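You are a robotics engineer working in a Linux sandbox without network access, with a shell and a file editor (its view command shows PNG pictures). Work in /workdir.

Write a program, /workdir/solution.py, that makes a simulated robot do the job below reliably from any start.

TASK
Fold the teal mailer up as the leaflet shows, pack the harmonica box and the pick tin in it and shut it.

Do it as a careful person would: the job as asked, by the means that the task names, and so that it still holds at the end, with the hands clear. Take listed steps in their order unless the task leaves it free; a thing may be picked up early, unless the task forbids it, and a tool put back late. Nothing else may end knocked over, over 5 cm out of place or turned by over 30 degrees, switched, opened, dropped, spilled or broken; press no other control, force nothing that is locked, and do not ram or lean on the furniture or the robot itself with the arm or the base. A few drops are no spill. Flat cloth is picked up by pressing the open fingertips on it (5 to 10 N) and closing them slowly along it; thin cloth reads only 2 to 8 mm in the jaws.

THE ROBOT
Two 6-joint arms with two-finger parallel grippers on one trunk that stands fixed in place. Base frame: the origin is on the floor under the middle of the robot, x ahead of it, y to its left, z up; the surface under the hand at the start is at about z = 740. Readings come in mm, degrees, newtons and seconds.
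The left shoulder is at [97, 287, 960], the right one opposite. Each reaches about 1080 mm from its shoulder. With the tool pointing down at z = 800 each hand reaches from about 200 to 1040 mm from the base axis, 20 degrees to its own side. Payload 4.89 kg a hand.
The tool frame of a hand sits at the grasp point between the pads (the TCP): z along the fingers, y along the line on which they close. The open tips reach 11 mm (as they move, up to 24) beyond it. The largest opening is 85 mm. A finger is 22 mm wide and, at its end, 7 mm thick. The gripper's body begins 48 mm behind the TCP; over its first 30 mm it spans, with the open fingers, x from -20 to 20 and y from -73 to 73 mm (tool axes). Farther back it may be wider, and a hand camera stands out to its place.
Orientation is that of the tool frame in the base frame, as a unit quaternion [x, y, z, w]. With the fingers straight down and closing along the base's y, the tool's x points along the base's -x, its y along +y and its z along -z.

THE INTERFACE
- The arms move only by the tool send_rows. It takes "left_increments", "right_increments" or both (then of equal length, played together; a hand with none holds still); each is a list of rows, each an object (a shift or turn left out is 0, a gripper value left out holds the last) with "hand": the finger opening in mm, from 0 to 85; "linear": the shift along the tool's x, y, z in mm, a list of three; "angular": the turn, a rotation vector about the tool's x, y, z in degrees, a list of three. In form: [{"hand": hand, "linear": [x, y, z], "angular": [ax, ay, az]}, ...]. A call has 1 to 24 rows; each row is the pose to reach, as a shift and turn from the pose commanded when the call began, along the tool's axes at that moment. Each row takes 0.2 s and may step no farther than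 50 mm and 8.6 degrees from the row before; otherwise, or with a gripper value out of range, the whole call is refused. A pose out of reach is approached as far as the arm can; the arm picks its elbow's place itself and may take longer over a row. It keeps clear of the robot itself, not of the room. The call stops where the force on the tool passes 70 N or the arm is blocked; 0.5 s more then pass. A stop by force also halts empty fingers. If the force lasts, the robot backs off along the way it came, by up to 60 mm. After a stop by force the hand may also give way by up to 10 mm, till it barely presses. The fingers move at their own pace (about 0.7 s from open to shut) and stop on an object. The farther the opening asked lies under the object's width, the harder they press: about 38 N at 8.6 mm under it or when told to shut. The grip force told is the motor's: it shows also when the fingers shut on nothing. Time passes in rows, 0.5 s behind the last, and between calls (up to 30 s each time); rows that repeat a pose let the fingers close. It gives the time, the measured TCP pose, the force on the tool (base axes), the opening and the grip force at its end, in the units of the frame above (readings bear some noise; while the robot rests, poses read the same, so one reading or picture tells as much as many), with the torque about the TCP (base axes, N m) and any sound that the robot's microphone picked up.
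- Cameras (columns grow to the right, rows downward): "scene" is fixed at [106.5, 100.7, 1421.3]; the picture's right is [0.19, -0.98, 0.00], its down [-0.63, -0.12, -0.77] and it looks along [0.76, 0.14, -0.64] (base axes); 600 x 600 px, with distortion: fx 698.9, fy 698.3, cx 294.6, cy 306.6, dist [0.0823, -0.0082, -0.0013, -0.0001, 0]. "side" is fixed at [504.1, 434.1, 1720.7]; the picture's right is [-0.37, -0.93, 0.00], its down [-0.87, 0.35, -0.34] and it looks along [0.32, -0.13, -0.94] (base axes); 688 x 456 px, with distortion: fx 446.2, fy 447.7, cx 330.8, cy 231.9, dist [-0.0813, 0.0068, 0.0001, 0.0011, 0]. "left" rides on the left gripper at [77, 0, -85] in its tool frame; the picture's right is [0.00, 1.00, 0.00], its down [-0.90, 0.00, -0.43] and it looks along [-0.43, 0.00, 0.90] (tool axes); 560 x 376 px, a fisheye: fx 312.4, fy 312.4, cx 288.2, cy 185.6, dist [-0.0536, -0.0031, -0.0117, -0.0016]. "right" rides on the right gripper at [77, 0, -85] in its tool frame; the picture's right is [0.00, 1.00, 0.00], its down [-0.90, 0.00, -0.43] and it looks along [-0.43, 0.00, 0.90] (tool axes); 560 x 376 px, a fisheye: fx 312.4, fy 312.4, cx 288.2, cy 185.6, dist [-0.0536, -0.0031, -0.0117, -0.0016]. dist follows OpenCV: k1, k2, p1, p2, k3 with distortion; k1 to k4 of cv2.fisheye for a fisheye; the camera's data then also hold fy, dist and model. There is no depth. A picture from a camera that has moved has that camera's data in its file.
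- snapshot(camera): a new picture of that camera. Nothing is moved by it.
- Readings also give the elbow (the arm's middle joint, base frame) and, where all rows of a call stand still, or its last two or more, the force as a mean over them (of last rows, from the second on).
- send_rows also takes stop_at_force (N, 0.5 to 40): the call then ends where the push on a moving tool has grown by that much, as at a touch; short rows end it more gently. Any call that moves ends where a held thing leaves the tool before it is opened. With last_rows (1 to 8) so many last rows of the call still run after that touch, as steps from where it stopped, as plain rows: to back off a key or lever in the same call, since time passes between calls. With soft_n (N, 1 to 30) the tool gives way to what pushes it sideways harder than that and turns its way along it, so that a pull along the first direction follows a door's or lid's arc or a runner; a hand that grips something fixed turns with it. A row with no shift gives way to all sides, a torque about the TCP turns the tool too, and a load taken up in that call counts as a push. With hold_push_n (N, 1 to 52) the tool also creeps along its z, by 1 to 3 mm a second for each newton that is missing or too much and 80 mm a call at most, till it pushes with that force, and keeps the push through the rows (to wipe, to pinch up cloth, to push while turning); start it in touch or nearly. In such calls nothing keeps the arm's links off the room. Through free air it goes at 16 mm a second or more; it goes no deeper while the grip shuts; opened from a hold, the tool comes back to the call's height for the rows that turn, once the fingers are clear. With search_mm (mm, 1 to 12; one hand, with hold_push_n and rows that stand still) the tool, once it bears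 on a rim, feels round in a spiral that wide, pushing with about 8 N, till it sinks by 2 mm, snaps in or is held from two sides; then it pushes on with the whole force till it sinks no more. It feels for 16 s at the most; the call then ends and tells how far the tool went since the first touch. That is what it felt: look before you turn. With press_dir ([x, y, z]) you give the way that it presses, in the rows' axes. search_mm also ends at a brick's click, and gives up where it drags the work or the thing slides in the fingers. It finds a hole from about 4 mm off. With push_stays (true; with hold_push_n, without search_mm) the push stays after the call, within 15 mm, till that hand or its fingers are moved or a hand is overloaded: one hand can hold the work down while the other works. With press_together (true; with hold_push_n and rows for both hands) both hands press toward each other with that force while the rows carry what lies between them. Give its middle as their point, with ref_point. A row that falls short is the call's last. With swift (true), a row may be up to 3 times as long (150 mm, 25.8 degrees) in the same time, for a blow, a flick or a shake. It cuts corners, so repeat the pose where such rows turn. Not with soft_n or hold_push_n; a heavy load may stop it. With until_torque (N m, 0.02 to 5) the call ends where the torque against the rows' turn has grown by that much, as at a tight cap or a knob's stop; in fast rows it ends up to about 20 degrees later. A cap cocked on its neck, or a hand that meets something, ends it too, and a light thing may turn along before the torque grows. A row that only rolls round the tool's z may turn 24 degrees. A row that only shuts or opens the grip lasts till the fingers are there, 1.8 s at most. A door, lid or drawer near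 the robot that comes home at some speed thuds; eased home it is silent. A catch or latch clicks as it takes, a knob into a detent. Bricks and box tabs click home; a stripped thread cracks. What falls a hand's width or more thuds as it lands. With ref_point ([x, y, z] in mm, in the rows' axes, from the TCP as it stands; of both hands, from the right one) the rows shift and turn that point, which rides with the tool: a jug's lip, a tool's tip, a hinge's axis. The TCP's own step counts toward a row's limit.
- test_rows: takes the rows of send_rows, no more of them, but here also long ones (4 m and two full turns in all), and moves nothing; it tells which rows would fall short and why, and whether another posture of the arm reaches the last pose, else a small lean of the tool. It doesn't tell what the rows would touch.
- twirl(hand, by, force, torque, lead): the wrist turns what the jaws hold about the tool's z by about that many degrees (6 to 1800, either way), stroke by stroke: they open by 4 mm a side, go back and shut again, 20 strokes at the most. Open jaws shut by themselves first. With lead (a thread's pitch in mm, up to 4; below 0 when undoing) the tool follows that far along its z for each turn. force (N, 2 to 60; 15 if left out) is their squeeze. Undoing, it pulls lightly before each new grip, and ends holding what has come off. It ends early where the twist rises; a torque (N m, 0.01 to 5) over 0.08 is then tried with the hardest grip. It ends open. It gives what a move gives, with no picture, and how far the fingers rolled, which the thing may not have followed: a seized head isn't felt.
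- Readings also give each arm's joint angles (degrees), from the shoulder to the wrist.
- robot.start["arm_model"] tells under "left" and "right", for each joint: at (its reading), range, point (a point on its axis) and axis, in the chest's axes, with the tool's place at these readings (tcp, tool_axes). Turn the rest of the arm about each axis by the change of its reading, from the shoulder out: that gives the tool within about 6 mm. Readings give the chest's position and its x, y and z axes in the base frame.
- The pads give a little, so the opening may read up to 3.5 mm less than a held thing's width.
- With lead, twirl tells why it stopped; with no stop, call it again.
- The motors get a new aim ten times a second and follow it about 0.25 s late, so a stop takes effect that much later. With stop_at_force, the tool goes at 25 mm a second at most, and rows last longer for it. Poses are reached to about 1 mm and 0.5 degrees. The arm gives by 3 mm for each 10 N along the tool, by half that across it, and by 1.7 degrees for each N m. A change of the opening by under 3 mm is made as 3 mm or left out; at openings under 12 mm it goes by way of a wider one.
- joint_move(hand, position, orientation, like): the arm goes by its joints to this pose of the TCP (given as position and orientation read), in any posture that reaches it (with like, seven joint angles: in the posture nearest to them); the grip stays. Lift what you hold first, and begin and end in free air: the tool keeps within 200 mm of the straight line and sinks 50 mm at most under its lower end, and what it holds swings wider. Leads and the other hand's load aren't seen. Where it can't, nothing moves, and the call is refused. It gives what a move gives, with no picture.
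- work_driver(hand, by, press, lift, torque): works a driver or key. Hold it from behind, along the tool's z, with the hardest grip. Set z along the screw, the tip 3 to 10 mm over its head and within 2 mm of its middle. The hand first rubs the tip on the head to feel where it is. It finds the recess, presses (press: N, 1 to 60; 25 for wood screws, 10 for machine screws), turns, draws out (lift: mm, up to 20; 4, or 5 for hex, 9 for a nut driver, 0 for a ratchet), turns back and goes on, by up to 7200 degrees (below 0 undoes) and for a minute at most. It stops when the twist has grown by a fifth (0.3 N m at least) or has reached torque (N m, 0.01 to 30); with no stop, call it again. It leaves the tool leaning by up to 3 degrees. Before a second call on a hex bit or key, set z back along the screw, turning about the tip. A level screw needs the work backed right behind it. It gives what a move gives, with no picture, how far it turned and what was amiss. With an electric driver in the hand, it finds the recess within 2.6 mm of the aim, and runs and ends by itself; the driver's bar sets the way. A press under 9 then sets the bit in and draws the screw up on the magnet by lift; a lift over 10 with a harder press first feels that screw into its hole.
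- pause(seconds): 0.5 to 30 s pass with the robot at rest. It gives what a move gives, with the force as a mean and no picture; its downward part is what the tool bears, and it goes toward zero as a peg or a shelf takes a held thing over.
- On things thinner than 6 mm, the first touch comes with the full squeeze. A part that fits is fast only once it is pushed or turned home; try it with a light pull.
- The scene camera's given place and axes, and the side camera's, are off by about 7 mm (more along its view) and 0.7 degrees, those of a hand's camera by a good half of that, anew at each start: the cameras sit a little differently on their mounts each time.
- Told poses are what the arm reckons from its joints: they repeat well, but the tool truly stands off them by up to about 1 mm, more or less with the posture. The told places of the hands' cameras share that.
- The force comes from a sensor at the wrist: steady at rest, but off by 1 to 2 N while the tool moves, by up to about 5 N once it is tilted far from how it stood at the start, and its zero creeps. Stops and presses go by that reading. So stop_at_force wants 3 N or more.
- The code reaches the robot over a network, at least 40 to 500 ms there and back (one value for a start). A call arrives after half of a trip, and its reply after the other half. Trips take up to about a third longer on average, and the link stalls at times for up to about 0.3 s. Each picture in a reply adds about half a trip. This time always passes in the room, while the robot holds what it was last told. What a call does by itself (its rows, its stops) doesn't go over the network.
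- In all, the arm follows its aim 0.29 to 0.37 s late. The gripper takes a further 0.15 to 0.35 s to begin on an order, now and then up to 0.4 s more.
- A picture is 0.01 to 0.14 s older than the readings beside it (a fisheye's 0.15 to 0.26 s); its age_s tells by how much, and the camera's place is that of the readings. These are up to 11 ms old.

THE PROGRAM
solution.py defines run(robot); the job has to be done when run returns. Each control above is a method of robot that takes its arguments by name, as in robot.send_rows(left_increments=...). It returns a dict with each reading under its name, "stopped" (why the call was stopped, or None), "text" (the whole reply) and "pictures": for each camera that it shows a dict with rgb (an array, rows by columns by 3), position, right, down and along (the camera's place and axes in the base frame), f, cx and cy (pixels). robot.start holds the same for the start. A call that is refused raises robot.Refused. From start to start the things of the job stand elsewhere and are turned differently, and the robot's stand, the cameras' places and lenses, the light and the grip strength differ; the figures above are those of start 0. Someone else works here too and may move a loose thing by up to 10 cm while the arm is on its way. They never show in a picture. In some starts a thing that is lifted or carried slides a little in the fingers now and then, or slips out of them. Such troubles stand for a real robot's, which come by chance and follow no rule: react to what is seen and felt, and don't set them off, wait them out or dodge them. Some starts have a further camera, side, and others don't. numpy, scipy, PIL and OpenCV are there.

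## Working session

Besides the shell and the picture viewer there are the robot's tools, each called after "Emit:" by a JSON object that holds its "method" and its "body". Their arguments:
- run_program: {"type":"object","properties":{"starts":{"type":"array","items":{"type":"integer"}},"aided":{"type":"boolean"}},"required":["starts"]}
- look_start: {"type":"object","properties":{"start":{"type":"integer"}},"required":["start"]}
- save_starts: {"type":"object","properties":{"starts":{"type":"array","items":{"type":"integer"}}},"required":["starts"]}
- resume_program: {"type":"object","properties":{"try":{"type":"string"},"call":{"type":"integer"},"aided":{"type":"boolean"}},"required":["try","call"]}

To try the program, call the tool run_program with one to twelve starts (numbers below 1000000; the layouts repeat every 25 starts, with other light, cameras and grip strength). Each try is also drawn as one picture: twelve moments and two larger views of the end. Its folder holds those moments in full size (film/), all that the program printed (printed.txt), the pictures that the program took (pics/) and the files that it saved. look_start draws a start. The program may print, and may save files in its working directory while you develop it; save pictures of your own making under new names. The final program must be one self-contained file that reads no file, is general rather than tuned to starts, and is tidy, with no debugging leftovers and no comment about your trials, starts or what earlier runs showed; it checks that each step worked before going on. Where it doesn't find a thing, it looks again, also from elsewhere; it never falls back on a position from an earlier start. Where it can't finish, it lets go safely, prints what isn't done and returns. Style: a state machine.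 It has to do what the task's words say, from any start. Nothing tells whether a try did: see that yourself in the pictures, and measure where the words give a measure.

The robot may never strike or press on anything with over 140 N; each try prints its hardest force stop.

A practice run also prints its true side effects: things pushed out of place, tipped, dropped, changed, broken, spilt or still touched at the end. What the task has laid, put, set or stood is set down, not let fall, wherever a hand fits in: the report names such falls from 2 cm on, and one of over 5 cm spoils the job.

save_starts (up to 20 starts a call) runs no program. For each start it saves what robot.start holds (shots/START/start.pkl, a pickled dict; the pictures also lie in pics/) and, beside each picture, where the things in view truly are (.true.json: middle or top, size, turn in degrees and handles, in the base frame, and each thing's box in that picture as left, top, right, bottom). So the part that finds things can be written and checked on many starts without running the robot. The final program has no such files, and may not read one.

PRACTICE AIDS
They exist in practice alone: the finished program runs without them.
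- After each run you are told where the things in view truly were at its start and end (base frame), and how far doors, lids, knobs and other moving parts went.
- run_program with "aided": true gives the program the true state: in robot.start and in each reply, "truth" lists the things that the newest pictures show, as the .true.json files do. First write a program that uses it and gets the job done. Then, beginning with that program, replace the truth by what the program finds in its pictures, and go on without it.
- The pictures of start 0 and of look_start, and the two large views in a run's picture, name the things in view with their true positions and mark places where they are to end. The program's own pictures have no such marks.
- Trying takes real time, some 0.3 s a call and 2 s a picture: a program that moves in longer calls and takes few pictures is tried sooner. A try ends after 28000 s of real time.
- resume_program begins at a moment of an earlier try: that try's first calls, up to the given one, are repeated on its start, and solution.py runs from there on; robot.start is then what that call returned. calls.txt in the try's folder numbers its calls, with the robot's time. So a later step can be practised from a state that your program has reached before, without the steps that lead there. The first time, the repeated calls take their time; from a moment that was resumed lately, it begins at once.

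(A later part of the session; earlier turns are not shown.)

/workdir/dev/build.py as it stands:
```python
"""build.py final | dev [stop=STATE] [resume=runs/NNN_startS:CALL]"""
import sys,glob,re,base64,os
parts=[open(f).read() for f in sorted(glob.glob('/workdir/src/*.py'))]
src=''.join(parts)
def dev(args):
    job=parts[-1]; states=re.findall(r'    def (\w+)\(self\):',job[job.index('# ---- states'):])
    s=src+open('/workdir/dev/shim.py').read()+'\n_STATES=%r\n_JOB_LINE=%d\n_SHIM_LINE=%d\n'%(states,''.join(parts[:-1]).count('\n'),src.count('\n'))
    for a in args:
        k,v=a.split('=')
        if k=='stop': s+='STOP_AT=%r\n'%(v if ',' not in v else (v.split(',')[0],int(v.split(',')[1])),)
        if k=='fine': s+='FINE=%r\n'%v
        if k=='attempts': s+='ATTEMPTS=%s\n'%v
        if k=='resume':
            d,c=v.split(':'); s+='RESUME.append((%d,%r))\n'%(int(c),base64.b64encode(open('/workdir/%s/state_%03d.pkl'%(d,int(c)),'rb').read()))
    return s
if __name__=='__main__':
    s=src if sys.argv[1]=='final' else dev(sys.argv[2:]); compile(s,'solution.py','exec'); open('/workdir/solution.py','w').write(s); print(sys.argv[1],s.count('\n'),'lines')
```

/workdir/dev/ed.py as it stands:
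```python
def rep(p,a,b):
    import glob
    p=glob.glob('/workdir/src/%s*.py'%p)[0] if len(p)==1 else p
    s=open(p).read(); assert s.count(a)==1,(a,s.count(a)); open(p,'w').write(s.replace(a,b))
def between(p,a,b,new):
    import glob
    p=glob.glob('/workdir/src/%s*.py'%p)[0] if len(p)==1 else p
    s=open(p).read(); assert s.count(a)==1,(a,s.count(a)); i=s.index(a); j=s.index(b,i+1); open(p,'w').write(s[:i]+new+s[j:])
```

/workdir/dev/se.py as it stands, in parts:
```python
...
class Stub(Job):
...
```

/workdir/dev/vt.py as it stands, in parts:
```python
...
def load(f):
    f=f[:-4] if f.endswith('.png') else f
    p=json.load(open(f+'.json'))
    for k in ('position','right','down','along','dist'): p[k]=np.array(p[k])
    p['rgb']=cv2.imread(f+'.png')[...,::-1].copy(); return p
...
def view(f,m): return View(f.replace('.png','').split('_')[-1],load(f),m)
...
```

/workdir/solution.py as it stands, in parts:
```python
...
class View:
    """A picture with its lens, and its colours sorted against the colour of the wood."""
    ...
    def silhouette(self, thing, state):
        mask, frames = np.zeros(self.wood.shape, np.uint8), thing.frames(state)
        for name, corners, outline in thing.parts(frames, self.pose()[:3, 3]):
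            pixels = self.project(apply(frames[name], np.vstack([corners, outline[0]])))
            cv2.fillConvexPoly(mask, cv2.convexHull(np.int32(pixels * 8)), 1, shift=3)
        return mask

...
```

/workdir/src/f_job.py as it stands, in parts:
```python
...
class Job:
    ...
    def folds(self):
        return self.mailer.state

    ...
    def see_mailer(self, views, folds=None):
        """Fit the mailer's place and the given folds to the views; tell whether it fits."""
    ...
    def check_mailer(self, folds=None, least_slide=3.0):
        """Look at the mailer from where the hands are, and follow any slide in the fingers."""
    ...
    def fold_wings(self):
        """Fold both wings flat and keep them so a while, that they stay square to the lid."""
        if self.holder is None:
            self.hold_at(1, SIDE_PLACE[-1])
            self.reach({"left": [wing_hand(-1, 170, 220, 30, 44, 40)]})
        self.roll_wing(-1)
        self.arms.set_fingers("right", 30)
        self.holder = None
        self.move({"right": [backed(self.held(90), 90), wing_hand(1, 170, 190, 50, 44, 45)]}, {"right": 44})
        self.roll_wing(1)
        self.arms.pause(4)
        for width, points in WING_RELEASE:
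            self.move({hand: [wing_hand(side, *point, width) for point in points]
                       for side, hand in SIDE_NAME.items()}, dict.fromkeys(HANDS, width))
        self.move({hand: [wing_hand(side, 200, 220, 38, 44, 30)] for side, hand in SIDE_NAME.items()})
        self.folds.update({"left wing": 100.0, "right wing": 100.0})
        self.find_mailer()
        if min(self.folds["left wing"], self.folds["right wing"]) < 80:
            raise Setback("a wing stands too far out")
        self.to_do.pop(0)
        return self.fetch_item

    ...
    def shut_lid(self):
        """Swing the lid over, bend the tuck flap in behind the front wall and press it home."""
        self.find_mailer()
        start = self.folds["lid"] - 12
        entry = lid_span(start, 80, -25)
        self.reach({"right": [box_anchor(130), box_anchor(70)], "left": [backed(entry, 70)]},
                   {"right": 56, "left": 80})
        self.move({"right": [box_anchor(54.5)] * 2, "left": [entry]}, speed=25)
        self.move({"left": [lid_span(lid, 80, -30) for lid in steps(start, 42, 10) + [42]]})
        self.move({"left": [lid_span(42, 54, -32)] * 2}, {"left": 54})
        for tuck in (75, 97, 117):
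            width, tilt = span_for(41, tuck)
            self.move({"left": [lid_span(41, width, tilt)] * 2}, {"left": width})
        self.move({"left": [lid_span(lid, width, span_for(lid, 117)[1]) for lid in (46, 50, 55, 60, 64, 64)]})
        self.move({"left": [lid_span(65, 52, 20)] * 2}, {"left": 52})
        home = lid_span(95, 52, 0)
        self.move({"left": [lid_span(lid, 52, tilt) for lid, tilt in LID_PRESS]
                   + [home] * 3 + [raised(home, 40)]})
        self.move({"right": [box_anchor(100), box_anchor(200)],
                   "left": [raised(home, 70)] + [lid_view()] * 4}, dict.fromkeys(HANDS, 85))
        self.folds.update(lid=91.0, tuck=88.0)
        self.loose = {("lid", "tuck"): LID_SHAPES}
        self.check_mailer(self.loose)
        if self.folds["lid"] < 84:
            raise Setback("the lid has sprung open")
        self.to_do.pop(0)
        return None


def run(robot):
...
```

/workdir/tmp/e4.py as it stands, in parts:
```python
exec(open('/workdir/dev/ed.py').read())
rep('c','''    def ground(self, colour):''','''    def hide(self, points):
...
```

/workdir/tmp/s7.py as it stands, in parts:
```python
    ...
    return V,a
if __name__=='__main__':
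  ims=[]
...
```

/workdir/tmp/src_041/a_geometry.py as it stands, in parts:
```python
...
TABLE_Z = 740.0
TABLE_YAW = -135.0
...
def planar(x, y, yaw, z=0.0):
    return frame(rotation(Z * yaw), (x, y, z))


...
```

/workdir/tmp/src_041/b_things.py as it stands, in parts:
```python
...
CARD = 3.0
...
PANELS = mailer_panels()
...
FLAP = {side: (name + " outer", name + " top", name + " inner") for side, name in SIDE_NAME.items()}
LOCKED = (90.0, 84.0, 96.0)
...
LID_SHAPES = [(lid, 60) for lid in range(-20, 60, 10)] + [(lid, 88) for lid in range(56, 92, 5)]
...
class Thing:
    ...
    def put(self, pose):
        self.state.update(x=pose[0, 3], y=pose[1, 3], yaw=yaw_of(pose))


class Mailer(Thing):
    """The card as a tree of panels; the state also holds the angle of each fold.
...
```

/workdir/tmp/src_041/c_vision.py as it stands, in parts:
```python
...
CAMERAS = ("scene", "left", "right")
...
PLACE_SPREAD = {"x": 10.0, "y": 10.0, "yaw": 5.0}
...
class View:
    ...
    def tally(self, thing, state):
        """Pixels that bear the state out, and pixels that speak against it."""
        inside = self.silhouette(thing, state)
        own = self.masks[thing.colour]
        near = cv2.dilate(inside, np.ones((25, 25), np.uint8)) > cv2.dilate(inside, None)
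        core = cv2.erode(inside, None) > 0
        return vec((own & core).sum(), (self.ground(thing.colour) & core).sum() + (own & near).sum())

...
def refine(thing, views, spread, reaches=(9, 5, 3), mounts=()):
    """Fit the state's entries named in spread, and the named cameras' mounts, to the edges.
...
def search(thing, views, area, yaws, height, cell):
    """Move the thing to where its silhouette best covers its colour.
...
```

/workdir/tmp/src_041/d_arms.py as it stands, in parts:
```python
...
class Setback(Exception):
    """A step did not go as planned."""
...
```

View /workdir/runs/042_start420/film.png

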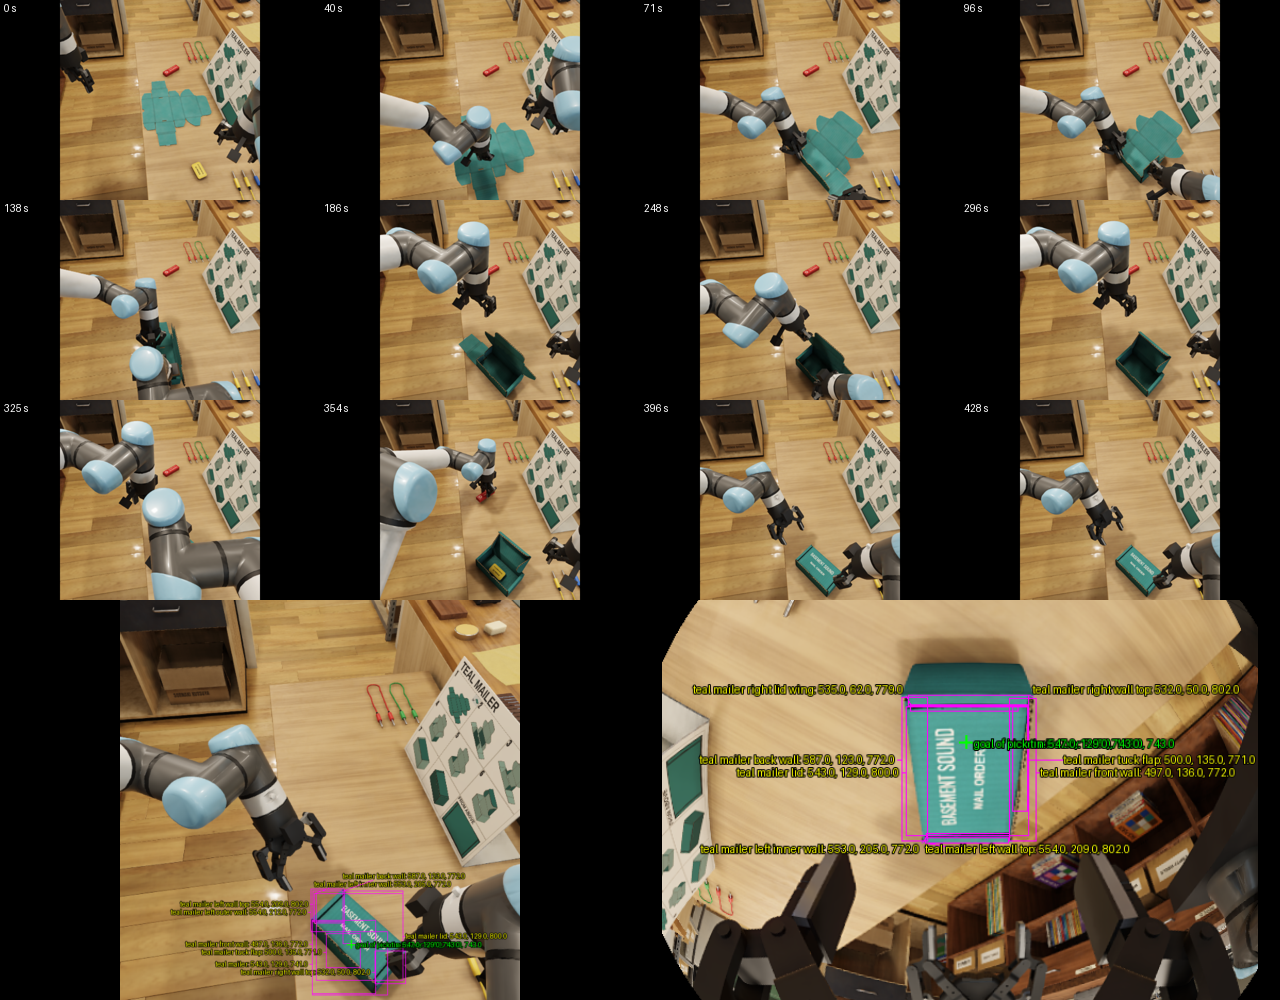

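```bash
cd /workdir
ls runs/042_start420 runs/042_start420/film; tail -75 runs/042_start420/calls.txt | cut -c1-200
```

```text
runs/042_start420:
calls.txt
film
film.png
pics
printed.txt
solution.py

runs/042_start420/film:
00_0s.png
01_40s.png
02_71s.png
03_96s.png
04_138s.png
05_186s.png
06_248s.png
07_296s.png
08_325s.png
09_354s.png
10_396s.png
11_428s.png
200 321.1 s send_rows
201 322.9 s send_rows
202 325.2 s send_rows
203 325.2 s snapshot
204 325.4 s snapshot
205 325.6 s snapshot
206 325.9 s snapshot
207 326.0 s snapshot
208 326.2 s snapshot
209 330.8 s send_rows
210 330.8 s snapshot
211 333.8 s send_rows
212 338.4 s send_rows
213 340.0 s send_rows
214 340.1 s snapshot
215 340.2 s snapshot
216 343.1 s send_rows
217 346.7 s send_rows
218 346.8 s snapshot
219 348.6 s send_rows
220 351.4 s send_rows
221 353.4 s send_rows
222 354.4 s send_rows
223 354.5 s snapshot
224 354.7 s snapshot
225 354.8 s snapshot
226 360.2 s send_rows
227 361.9 s send_rows
228 363.1 s send_rows
229 364.8 s send_rows
230 367.0 s send_rows
231 367.1 s snapshot
232 367.2 s snapshot
233 367.4 s snapshot
234 367.7 s snapshot
235 372.1 s send_rows
236 372.1 s snapshot
237 372.3 s snapshot
238 372.4 s snapshot
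239 377.9 s send_rows
240 379.3 s send_rows
241 381.8 s send_rows
242 383.4 s send_rows
243 384.8 s send_rows
244 386.1 s send_rows
245 387.3 s send_rows
246 389.2 s send_rows
247 390.6 s send_rows
248 393.2 s send_rows
249 395.9 s send_rows
250 395.9 s snapshot
251 396.1 s snapshot
252 396.2 s snapshot
253 397.5 s send_rows
254 398.3 s send_rows
255 399.8 s send_rows
256 401.2 s send_rows
257 405.4 s send_rows
258 405.5 s snapshot
259 405.6 s snapshot
260 405.8 s snapshot
261 411.4 s send_rows
262 412.9 s send_rows
263 414.5 s send_rows
264 415.5 s send_rows
265 417.0 s send_rows
266 418.2 s send_rows
267 419.4 s send_rows
268 421.3 s send_rows
269 422.7 s send_rows
270 425.4 s send_rows
271 428.0 s send_rows
272 428.0 s snapshot
273 428.2 s snapshot
274 428.4 s snapshot
```

```bash
cd /workdir; ls runs/042_start420/pics | tail -20; tail -32 runs/042_start410/calls.txt | tr '\n' ';'; ls runs/042_start410/pics | tail -20;  cat tmp/s6.py | head -40
```

```text
264_right.json
264_right.png
277_scene.json
277_scene.png
278_left.json
278_left.png
279_right.json
279_right.png
285_scene.json
285_scene.png
286_left.json
286_left.png
287_right.json
287_right.png
300_scene.json
300_scene.png
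301_left.json
301_left.png
302_right.json
302_right.png
249 420.0 s send_rows;250 421.4 s send_rows;251 422.9 s send_rows;252 424.9 s send_rows;253 426.5 s send_rows;254 429.3 s send_rows;255 432.1 s send_rows;256 432.2 s snapshot;257 432.6 s snapshot;258 432.9 s snapshot;259 434.3 s send_rows;260 435.4 s send_rows;261 436.9 s send_rows;262 438.6 s send_rows;263 443.0 s send_rows;264 443.1 s snapshot;265 443.5 s snapshot;266 443.7 s snapshot;267 449.5 s send_rows;268 451.1 s send_rows;269 452.9 s send_rows;270 454.1 s send_rows;271 455.7 s send_rows;272 457.1 s send_rows;273 458.5 s send_rows;274 460.5 s send_rows;275 462.1 s send_rows;276 464.9 s send_rows;277 467.8 s send_rows;278 467.9 s snapshot;279 468.3 s snapshot;280 468.6 s snapshot;271_right.json
271_right.png
284_scene.json
284_scene.png
285_left.json
285_left.png
286_right.json
286_right.png
292_scene.json
292_scene.png
293_left.json
293_left.png
294_right.json
294_right.png
307_scene.json
307_scene.png
308_left.json
308_left.png
309_right.json
309_right.png
# mailer sighting: overlay, hidden parts greyed
exec(open('/workdir/dev/se.py').read())
ims=[]
for a in sys.argv[1:]:
    tag,c=a.split(':')
    s=[s for s in sees(tag) if int(s['pics'][0][:3])>=int(c)][0]
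    V=views_of(s); j=Stub({'floor':0,**s['after']})
    for v in V:
        im=over(v,j.mailer,1); p=v.project(apply(j.box,(0,30,40)))
        off=~(v.wood|v.masks['teal']); im[off]=im[off]//2+np.uint8([0,0,70])
        if v.camera=='scene':
            x,y=np.clip(p,(150,100),(450,500)).astype(int); im=cv2.resize(im[y-100:y+100,x-150:x+150],(560,376))
        ims.append(cv2.resize(im,None,fx=.8,fy=.8,interpolation=cv2.INTER_AREA))
    j=Stub(s['before']); ok=j.see_mailer(V,s['folds']); print(a,ok,'%.2f'%agreement(j.mailer,V),[sum(len(p[1]) for p in v.edges(j.mailer,j.folds,3)) for v in V],{ab(k):round(j.folds[k]) for k in PANELS})
    for key,ch in (s['folds'] or {}).items():
        if isinstance(key,tuple):
            print([(c,int(np.subtract(*sum(v.tally(j.mailer,{**s['before'],**dict(zip(key,c))})-v.tally(j.mailer,s['before']) for v in V)))) for c in ch])
mont(ims,3)
```

```bash
cd /workdir; python3 - <<'E'
import cv2,numpy as np
rows=[]
for d,ns in (('042_start420',(277,300)),('042_start410',(284,307))):
    for n in ns:
        s=cv2.imread(f'runs/{d}/pics/{n}_scene.png'); l=cv2.imread(f'runs/{d}/pics/{n+1}_left.png'); r=cv2.imread(f'runs/{d}/pics/{n+2}_right.png')
        s=cv2.resize(s[400:600,250:548],(420,282)); 
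        rows.append(np.hstack([s,cv2.resize(l,(420,282)),cv2.resize(r,(420,282))]))
cv2.imwrite('tmp/a.png',np.vstack(rows))
E
cat dev/se.py
```

```text
"""offline replay of see_mailer: se.py RUN_START[,..] [v] [call]"""
import sys,glob,json,time,pickle
sys.path.insert(0,'/workdir/dev')
exec(''.join(open(f).read() for f in sorted(glob.glob('/workdir/src/*.py'))))
exec(open('/workdir/dev/vt.py').read().split('\n',2)[2])
_TN = {'front': 'front wall', 'back': 'back wall', 'lid': 'lid', 'tuck': 'tuck flap'}
for _s in ('left', 'right'):
    _TN.update({_s + ' front ear': _s + ' front ear', _s + ' back ear': _s + ' back ear', _s + ' wing': _s + ' lid wing',_s + ' outer': _s + ' outer wall', _s + ' top': _s + ' wall top', _s + ' inner': _s + ' inner wall'})
def ab(k): return ''.join(w[0] for w in k.split()) if ' ' in k else k[0:2] if k=='floor' else k[0]
def sees(tag,kind='mailer'):
    d='/workdir/runs/%s_start%s'%tuple(tag.split('_')); f=open(d+'/sees.pkl','rb'); out=[]
    files=sorted(glob.glob(d+'/pics/*.png')); files=[x for x in files if '/000_' not in x]
    calls=[l.split() for l in open(d+'/calls.txt')]; snaps=[int(c[0]) for c in calls if 'snapshot' in ' '.join(c)]
    while True:
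        try: pics,name,before,folds,after,mounts,truth,where=pickle.load(f)
        except EOFError: break
        if (name=='mailer')!=(kind=='mailer'): continue
        out.append(dict(dir=d,pics=pics,name=name,before={'floor':0.,**before} if name=='mailer' else before,folds=folds,after=after,mounts=mounts,truth=truth,where=where,files=files,snaps=snaps))
    return out
def views_of(s):
    fs=[]
    for p in s['pics']:
        own=s['snaps'][-len(s['files']):]; f=s['files'][own.index(int(p[:3]))]; assert f.endswith(p[4:]+'.png')
        fs.append(f)
    V=[view(f,s['mounts']) for f in fs]
    import os
    if os.path.exists(s['dir']+'/readings.pkl'):
        rd={}; f=open(s['dir']+'/readings.pkl','rb')
        while True:
            try: p,r,h=pickle.load(f); rd[p]=(r,h)
            except EOFError: break
        for p,v in zip(s['pics'],V):
            r,h=rd[p]
            if not r: continue
            a=Arms.__new__(Arms); a.reading={'arm_model':_MODEL,**r}
            hidden=[l for hand in HANDS if hand!=v.camera for l in a.links(hand)]
            for pts in hidden+([apply(a.pose(v.camera),JAWS)] if v.camera==h else []): v.hide(pts)
    return V
exec([l for l in open('/workdir/dev/shim.py') if l.startswith('_MODEL')][0])
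def model_of(d): return _MODEL
class Stub(Job):
    def __init__(s,st): s.mailer=Mailer(); s.mailer.state=dict(st); s.holder=None; s.loose={}
def tv(s,k):
    if k=='floor': return s['truth']['teal mailer']['tilt']
    return round(s['truth'].get('teal mailer '+_TN[k],{}).get('now',-999))
def error(j,s):
    m=s['truth']['teal mailer']; F=j.mailer.frames(j.folds)['floor']
    return np.r_[apply(inverse(F),m['centre'])[:2],wrap(m['yaw']-j.folds['yaw'])]
```

View /workdir/tmp/a.png

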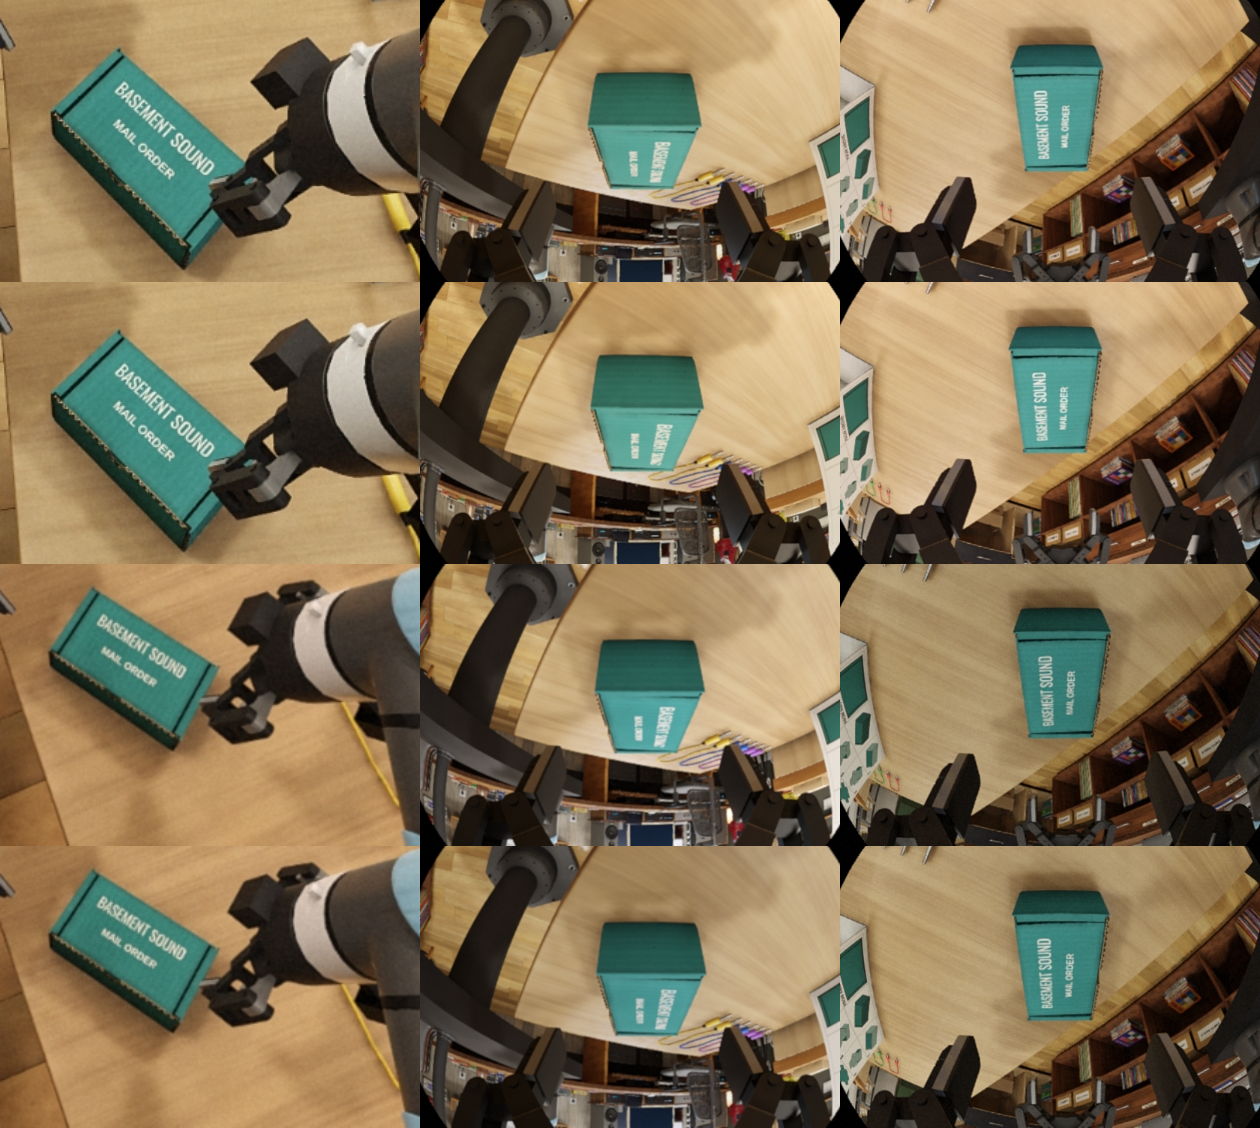

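```bash
cd /workdir; cat > tmp/lidr.py <<'E'
exec(open('/workdir/dev/se.py').read())
def mounts_of(d):
    fs=[f for f in sorted(glob.glob(d+'/pics/*.png')) if '/000_' not in f][:7]
    mounts={(c,k):0.0 for c in CAMERAS for k in range(6)}
    V=[view(f,mounts) for f in fs]; m=Mailer()
    area = (planar(750, 280, TABLE_YAW, TABLE_Z), 500, 240); m.put(area[0])
    search(m,V[:3],area,range(0,360,8),CARD,6); refine(m,V[:3],PLACE_SPREAD,(16,10,6,3),CAMERAS)
    refine(m,V,PLACE_SPREAD,(12,8,5,3,3),CAMERAS); return mounts
OPEN={**dict.fromkeys(PANELS,90.0),'floor':0.,'lid':-22.,'tuck':57.,'left wing':102.,'right wing':102.}
for s_ in (1,-1): OPEN.update(zip(FLAP[s_],LOCKED))
def triples(d):
    fs=[f for f in sorted(glob.glob(d+'/pics/*.png'))]
    return [fs[i:i+3] for i in range(len(fs)-2) if [f.split('_')[-1] for f in fs[i:i+3]]==['scene.png','left.png','right.png']]
if __name__=='__main__':
  for st,xy,k in ((420,(543,129,-98),-4),(410,(542,127,-100),-4),(400,(578,95,-101),-2),(413,(539,132,-96),-2)):
    d='/workdir/runs/042_start%d'%st; mounts=mounts_of(d); T=triples(d)
    j=Stub({**OPEN,'x':xy[0],'y':xy[1],'yaw':xy[2]})
    V=[view(f,mounts) for f in T[k]]; ok=j.see_mailer(V,{'lid':range(-40,20,8),'tuck':range(0,90,12)})
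    print(st,T[k][0][-13:],ok,{a:round(j.folds[a],1) for a in ('x','y','yaw','lid','tuck')})
    j.folds.update(lid=91.,tuck=88.); b=dict(j.folds)
    V=[view(f,mounts) for f in T[k+1]]
    print('  merits',[(c[0],int(np.subtract(*sum(v.tally(j.mailer,{**b,'lid':c[0],'tuck':c[1]})-v.tally(j.mailer,b) for v in V)))) for c in LID_SHAPES[-7:]])
    ok=j.see_mailer(V,{('lid','tuck'):LID_SHAPES}); print('  ',ok,{a:round(j.folds[a],1) for a in ('x','y','yaw','lid','tuck')})
    j=Stub(b); j.see_mailer(V); b2=dict(j.folds); print('   place only',{a:round(j.folds[a],1) for a in ('x','y','yaw')})
    print('  merits',[(c[0],int(np.subtract(*sum(v.tally(j.mailer,{**b2,'lid':c[0],'tuck':c[1]})-v.tally(j.mailer,b2) for v in V)))) for c in LID_SHAPES[-7:]])
    ok=j.see_mailer(V,{('lid','tuck'):LID_SHAPES}); print('  ',ok,{a:round(j.folds[a],1) for a in ('x','y','yaw','lid','tuck')})
E
python3 tmp/lidr.py
```

```text
420 262_scene.png True {'x': np.float64(545.8), 'y': np.float64(129.5), 'yaw': np.float64(-98.6), 'lid': np.float64(-20.9), 'tuck': np.float64(54.8)}
  merits [(61, -1491), (66, -758), (71, -17), (76, 512), (81, 117), (86, 38), (91, 0)]
   True {'x': np.float64(542.7), 'y': np.float64(130.7), 'yaw': np.float64(-98.5), 'lid': np.float64(83.0), 'tuck': np.float64(91.2)}
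   place only {'x': np.float64(542.9), 'y': np.float64(130.6), 'yaw': np.float64(-98.4)}
  merits [(61, -2063), (66, -1575), (71, -1059), (76, -449), (81, -77), (86, 2), (91, 0)]
   True {'x': np.float64(542.9), 'y': np.float64(130.6), 'yaw': np.float64(-98.4), 'lid': np.float64(96.1), 'tuck': np.float64(88.0)}
410 269_scene.png True {'x': np.float64(544.6), 'y': np.float64(126.5), 'yaw': np.float64(-99.7), 'lid': np.float64(-22.5), 'tuck': np.float64(54.8)}
  merits [(61, -1944), (66, -1080), (71, -314), (76, 385), (81, 191), (86, 30), (91, 0)]
   True {'x': np.float64(542.4), 'y': np.float64(128.0), 'yaw': np.float64(-100.3), 'lid': np.float64(87.3), 'tuck': np.float64(88.0)}
   place only {'x': np.float64(542.4), 'y': np.float64(127.5), 'yaw': np.float64(-100.2)}
  merits [(61, -2394), (66, -1640), (71, -953), (76, -181), (81, 75), (86, 28), (91, 0)]
   True {'x': np.float64(542.4), 'y': np.float64(127.9), 'yaw': np.float64(-100.2), 'lid': np.float64(88.0), 'tuck': np.float64(90.6)}
400 256_scene.png True {'x': np.float64(578.6), 'y': np.float64(94.6), 'yaw': np.float64(-100.5), 'lid': np.float64(-22.3), 'tuck': np.float64(56.1)}
  merits [(61, -2682), (66, -1712), (71, -987), (76, -129), (81, 111), (86, 39), (91, 0)]
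   True {'x': np.float64(577.0), 'y': np.float64(95.2), 'yaw': np.float64(-101.0), 'lid': np.float64(88.8), 'tuck': np.float64(88.0)}
   place only {'x': np.float64(577.0), 'y': np.float64(95.2), 'yaw': np.float64(-101.0)}
  merits [(61, -2925), (66, -2059), (71, -1228), (76, -389), (81, -7), (86, 9), (91, 0)]
   True {'x': np.float64(577.0), 'y': np.float64(95.2), 'yaw': np.float64(-101.0), 'lid': np.float64(97.6), 'tuck': np.float64(88.0)}
413 286_scene.png True {'x': np.float64(541.0), 'y': np.float64(128.3), 'yaw': np.float64(-97.2), 'lid': np.float64(-21.5), 'tuck': np.float64(54.7)}
  merits [(61, -1876), (66, -984), (71, -21), (76, 574), (81, 305), (86, 73), (91, 0)]
   True {'x': np.float64(536.9), 'y': np.float64(131.0), 'yaw': np.float64(-96.4), 'lid': np.float64(88.6), 'tuck': np.float64(88.0)}
   place only {'x': np.float64(537.0), 'y': np.float64(131.0), 'yaw': np.float64(-96.4)}
  merits [(61, -2793), (66, -2135), (71, -1487), (76, -636), (81, -54), (86, 16), (91, 0)]
   True {'x': np.float64(537.0), 'y': np.float64(131.0), 'yaw': np.float64(-96.4), 'lid': np.float64(89.0), 'tuck': np.float64(88.0)}
```

```bash
cd /workdir; f=$(ls shots/0/pics/*scene*.true.json | head -1); python3 - "$f" <<'E'
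import json,sys
d=json.load(open(sys.argv[1]))
print(type(d), list(d)[:10] if isinstance(d,dict) else len(d))
items=d if isinstance(d,list) else d.get('things',d)
for t in (items if isinstance(items,list) else items.items()):
    s=json.dumps(t)
    if any(k in s for k in ('inside','goal','harmonica','pick tin')): print(s)
E
cat dev/pc.py | head -60
```

```text
<class 'dict'> ['time_s', 'things']
{"name": "harmonica box", "centre": [992.0, 518.0, 750.0], "size": [108.0, 33.0, 21.0], "yaw": -100.0, "tilt": 0, "foot_top_z": [740.0, 761.0], "box": [122, 239, 185, 273]}
{"name": "teal mailer inside", "top": [791.0, 251.0, 743.0], "size": [122.0, 64.0], "yaw": -124.0}
{"name": "pick tin", "centre": [580.0, 46.0, 748.0], "size": [61.0, 39.0, 17.0], "yaw": 59.0, "tilt": 0, "foot_top_z": [740.0, 757.0], "box": [396, 483, 460, 542]}
import sys,glob
sys.path.insert(0,'/workdir/dev')
import model as MD, lib0
exec(''.join(open(f).read() for f in sorted(glob.glob('/workdir/src/*.py'))))
np.set_printoptions(precision=1,suppress=True,linewidth=200)
def ang(**k): return k
def gaps(M,w,a,lim=4):
    Q,names=MD.gcloud(w); z=apply(M,Q)[:,2]
    return 'pad%.0f body%.0f'%(z[names=='pad'].min(),z[names!='pad'].min()),MD.clear(M,w,MD.frames(a),lim)
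```

View /workdir/start0/pics/000_scene.png

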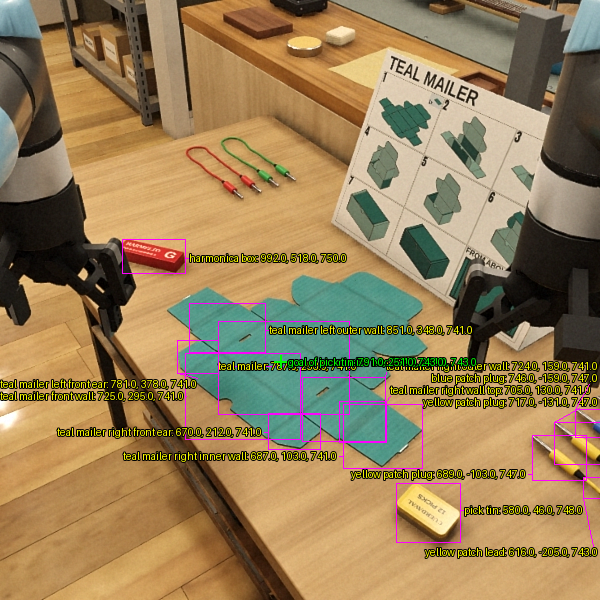

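```bash
cd /workdir; cp -r src tmp/src_042; python3 - <<'E'
exec(open('dev/ed.py').read())
rep('f','''        self.folds.update(lid=91.0, tuck=88.0)
        self.loose = {("lid", "tuck"): LID_SHAPES}
        self.check_mailer(self.loose)
        if self.folds["lid"] < 84:
            raise Setback("the lid has sprung open")
''','''        self.loose = {("lid", "tuck"): LID_SHAPES}
        # The press shifts the mailer, which looks like a gap until its place has been fitted anew.
        for _ in range(2):
            self.folds.update(lid=91.0, tuck=88.0)
            self.check_mailer(self.loose)
        if self.folds["lid"] < 84:
            raise Setback("the lid has sprung open")
''')
E
cat > tmp/lidr2.py <<'E'
__name__='x'; exec(open('/workdir/tmp/lidr.py').read())
P={400:(578,95,-101),404:(540,133,-98),406:(578,95,-100),407:(576,98,-101),408:(577,96,-101),410:(542,127,-100),413:(539,132,-96),415:(577,96,-100),417:(506,166,-99),420:(543,129,-98),422:(541,130,-98),423:(542,129,-99)}
for st,xy in P.items():
    k=-4 if st in (410,420) else -2
    d='/workdir/runs/042_start%d'%st; mounts=mounts_of(d); T=triples(d)
    j=Stub({**OPEN,'x':xy[0],'y':xy[1],'yaw':xy[2]})
    j.see_mailer([view(f,mounts) for f in T[k]],{'lid':range(-40,20,8),'tuck':range(0,90,12)})
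    V=[view(f,mounts) for f in T[k+1]]; out=[]
    for _ in range(2):
        j.folds.update(lid=91.,tuck=88.); ok=j.see_mailer(V,{('lid','tuck'):LID_SHAPES}); out.append((ok,round(float(j.folds['lid']),1)))
    print(st,out)
E
python3 tmp/lidr2.py
```

```text
400 [(True, 88.8), (True, 97.6)]
404 [(True, 88.0), (True, 91.0)]
406 [(True, 82.7), (True, 95.8)]
407 [(True, 97.9), (True, 97.8)]
408 [(True, 99.1), (True, 99.0)]
410 [(True, 87.3), (True, 87.9)]
413 [(True, 88.6), (True, 88.7)]
415 [(True, 89.7), (True, 97.3)]
417 [(True, 95.9), (True, 95.9)]
420 [(True, 83.0), (True, 96.1)]
422 [(True, 97.5), (True, 97.5)]
423 [(True, 96.5), (True, 96.4)]
```

```bash
cd /workdir; python3 - <<'E'
import cv2,numpy as np,glob
ims=[]
for s in (400,404,406,407,408,410,413,415,417,420,422,423):
    d=f'runs/042_start{s}'
    fs=sorted(glob.glob(d+'/film/*.png')); im=cv2.imread(fs[-1]); im=cv2.resize(im,(310,310),interpolation=cv2.INTER_AREA)
    cv2.putText(im,str(s),(5,20),0,0.7,(255,255,255),2); ims.append(im)
cv2.imwrite('tmp/a.png',np.vstack([np.hstack(ims[i:i+4]) for i in (0,4,8)]))
E
```

```text
(no output)
```

View /workdir/tmp/a.png

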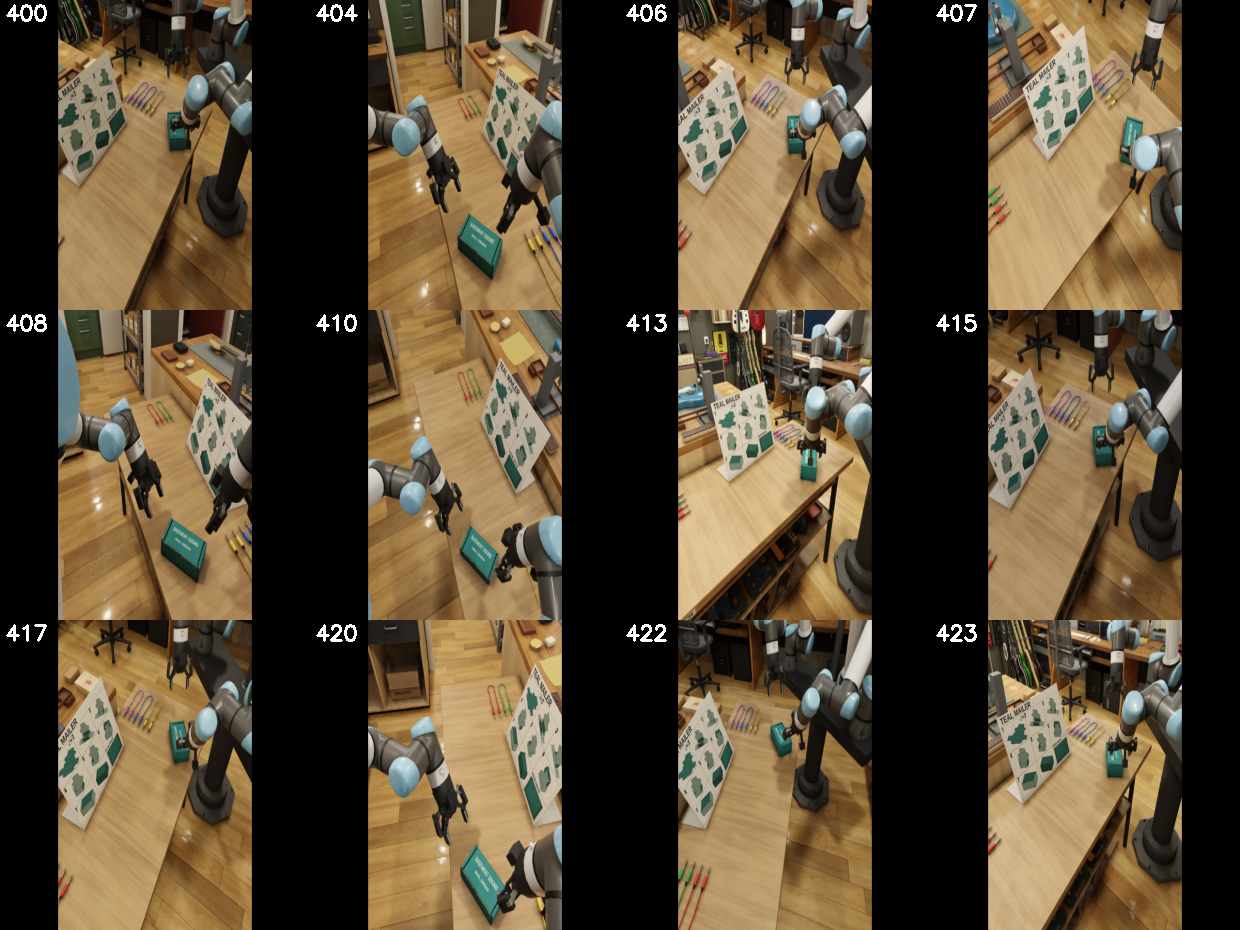

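```bash
cd /workdir; cat > tmp/lidr3.py <<'E'
__name__='x'; exec(open('/workdir/tmp/lidr.py').read())
P={400:(578,95,-101),410:(542,127,-100),413:(539,132,-96),420:(543,129,-98)}
for st,xy in P.items():
    k=-4 if st in (410,420) else -2
    d='/workdir/runs/042_start%d'%st; mounts=mounts_of(d); T=triples(d)
    j=Stub({**OPEN,'x':xy[0],'y':xy[1],'yaw':xy[2]})
    j.see_mailer([view(f,mounts) for f in T[k]],{'lid':range(-40,20,8),'tuck':range(0,90,12)}); b=dict(j.folds)
    V0=[view(f,mounts) for f in T[k+1]]; j.folds.update(lid=91.,tuck=88.); j.see_mailer(V0); true=dict(j.folds); res={}
    for lid in (30,56,68,75,80):
        V=[]
        for v in V0:
            m=v.silhouette(j.mailer,{**true,'lid':lid,'tuck':88. if lid>50 else 60.})>0
            rgb=np.array(v.lens['rgb']); rgb[m&~v.masks['teal']]=np.median(rgb[v.masks['teal']],0)
            V.append(View(v.camera,{**v.lens,'rgb':rgb},mounts))
        j=Stub(b)
        for _ in range(2):
            j.folds.update(lid=91.,tuck=88.); ok=j.see_mailer(V,{('lid','tuck'):LID_SHAPES})
        res[lid]=(ok,round(float(j.folds['lid'])))
    print(st,res)
E
python3 tmp/lidr3.py; python3 dev/build.py final; cp solution.py tmp/final_043.py; python3 dev/mk.py 2 2>&1 | tail -4; diff tmp/final_042.py solution.py; cmp solution.py tmp/final_043.py
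```

```text
400 {30: (True, 30), 56: (True, 56), 68: (True, 67), 75: (True, 74), 80: (True, 78)}
410 {30: (True, 30), 56: (True, 56), 68: (True, 68), 75: (True, 74), 80: (True, 79)}
413 {30: (True, 30), 56: (True, 56), 68: (True, 68), 75: (True, 75), 80: (True, 80)}
420 {30: (True, 30), 56: (True, 56), 68: (True, 68), 75: (True, 75), 80: (True, 80)}
final 1441 lines
The mailer is packed and shut.
start 2 edge 164 clock 341 calls 127
1429d1428
<         self.folds.update(lid=91.0, tuck=88.0)
1431c1430,1433
<         self.check_mailer(self.loose)
---
>         # The press shifts the mailer, which looks like a gap until its place has been fitted anew.
>         for _ in range(2):
>             self.folds.update(lid=91.0, tuck=88.0)
>             self.check_mailer(self.loose)
```

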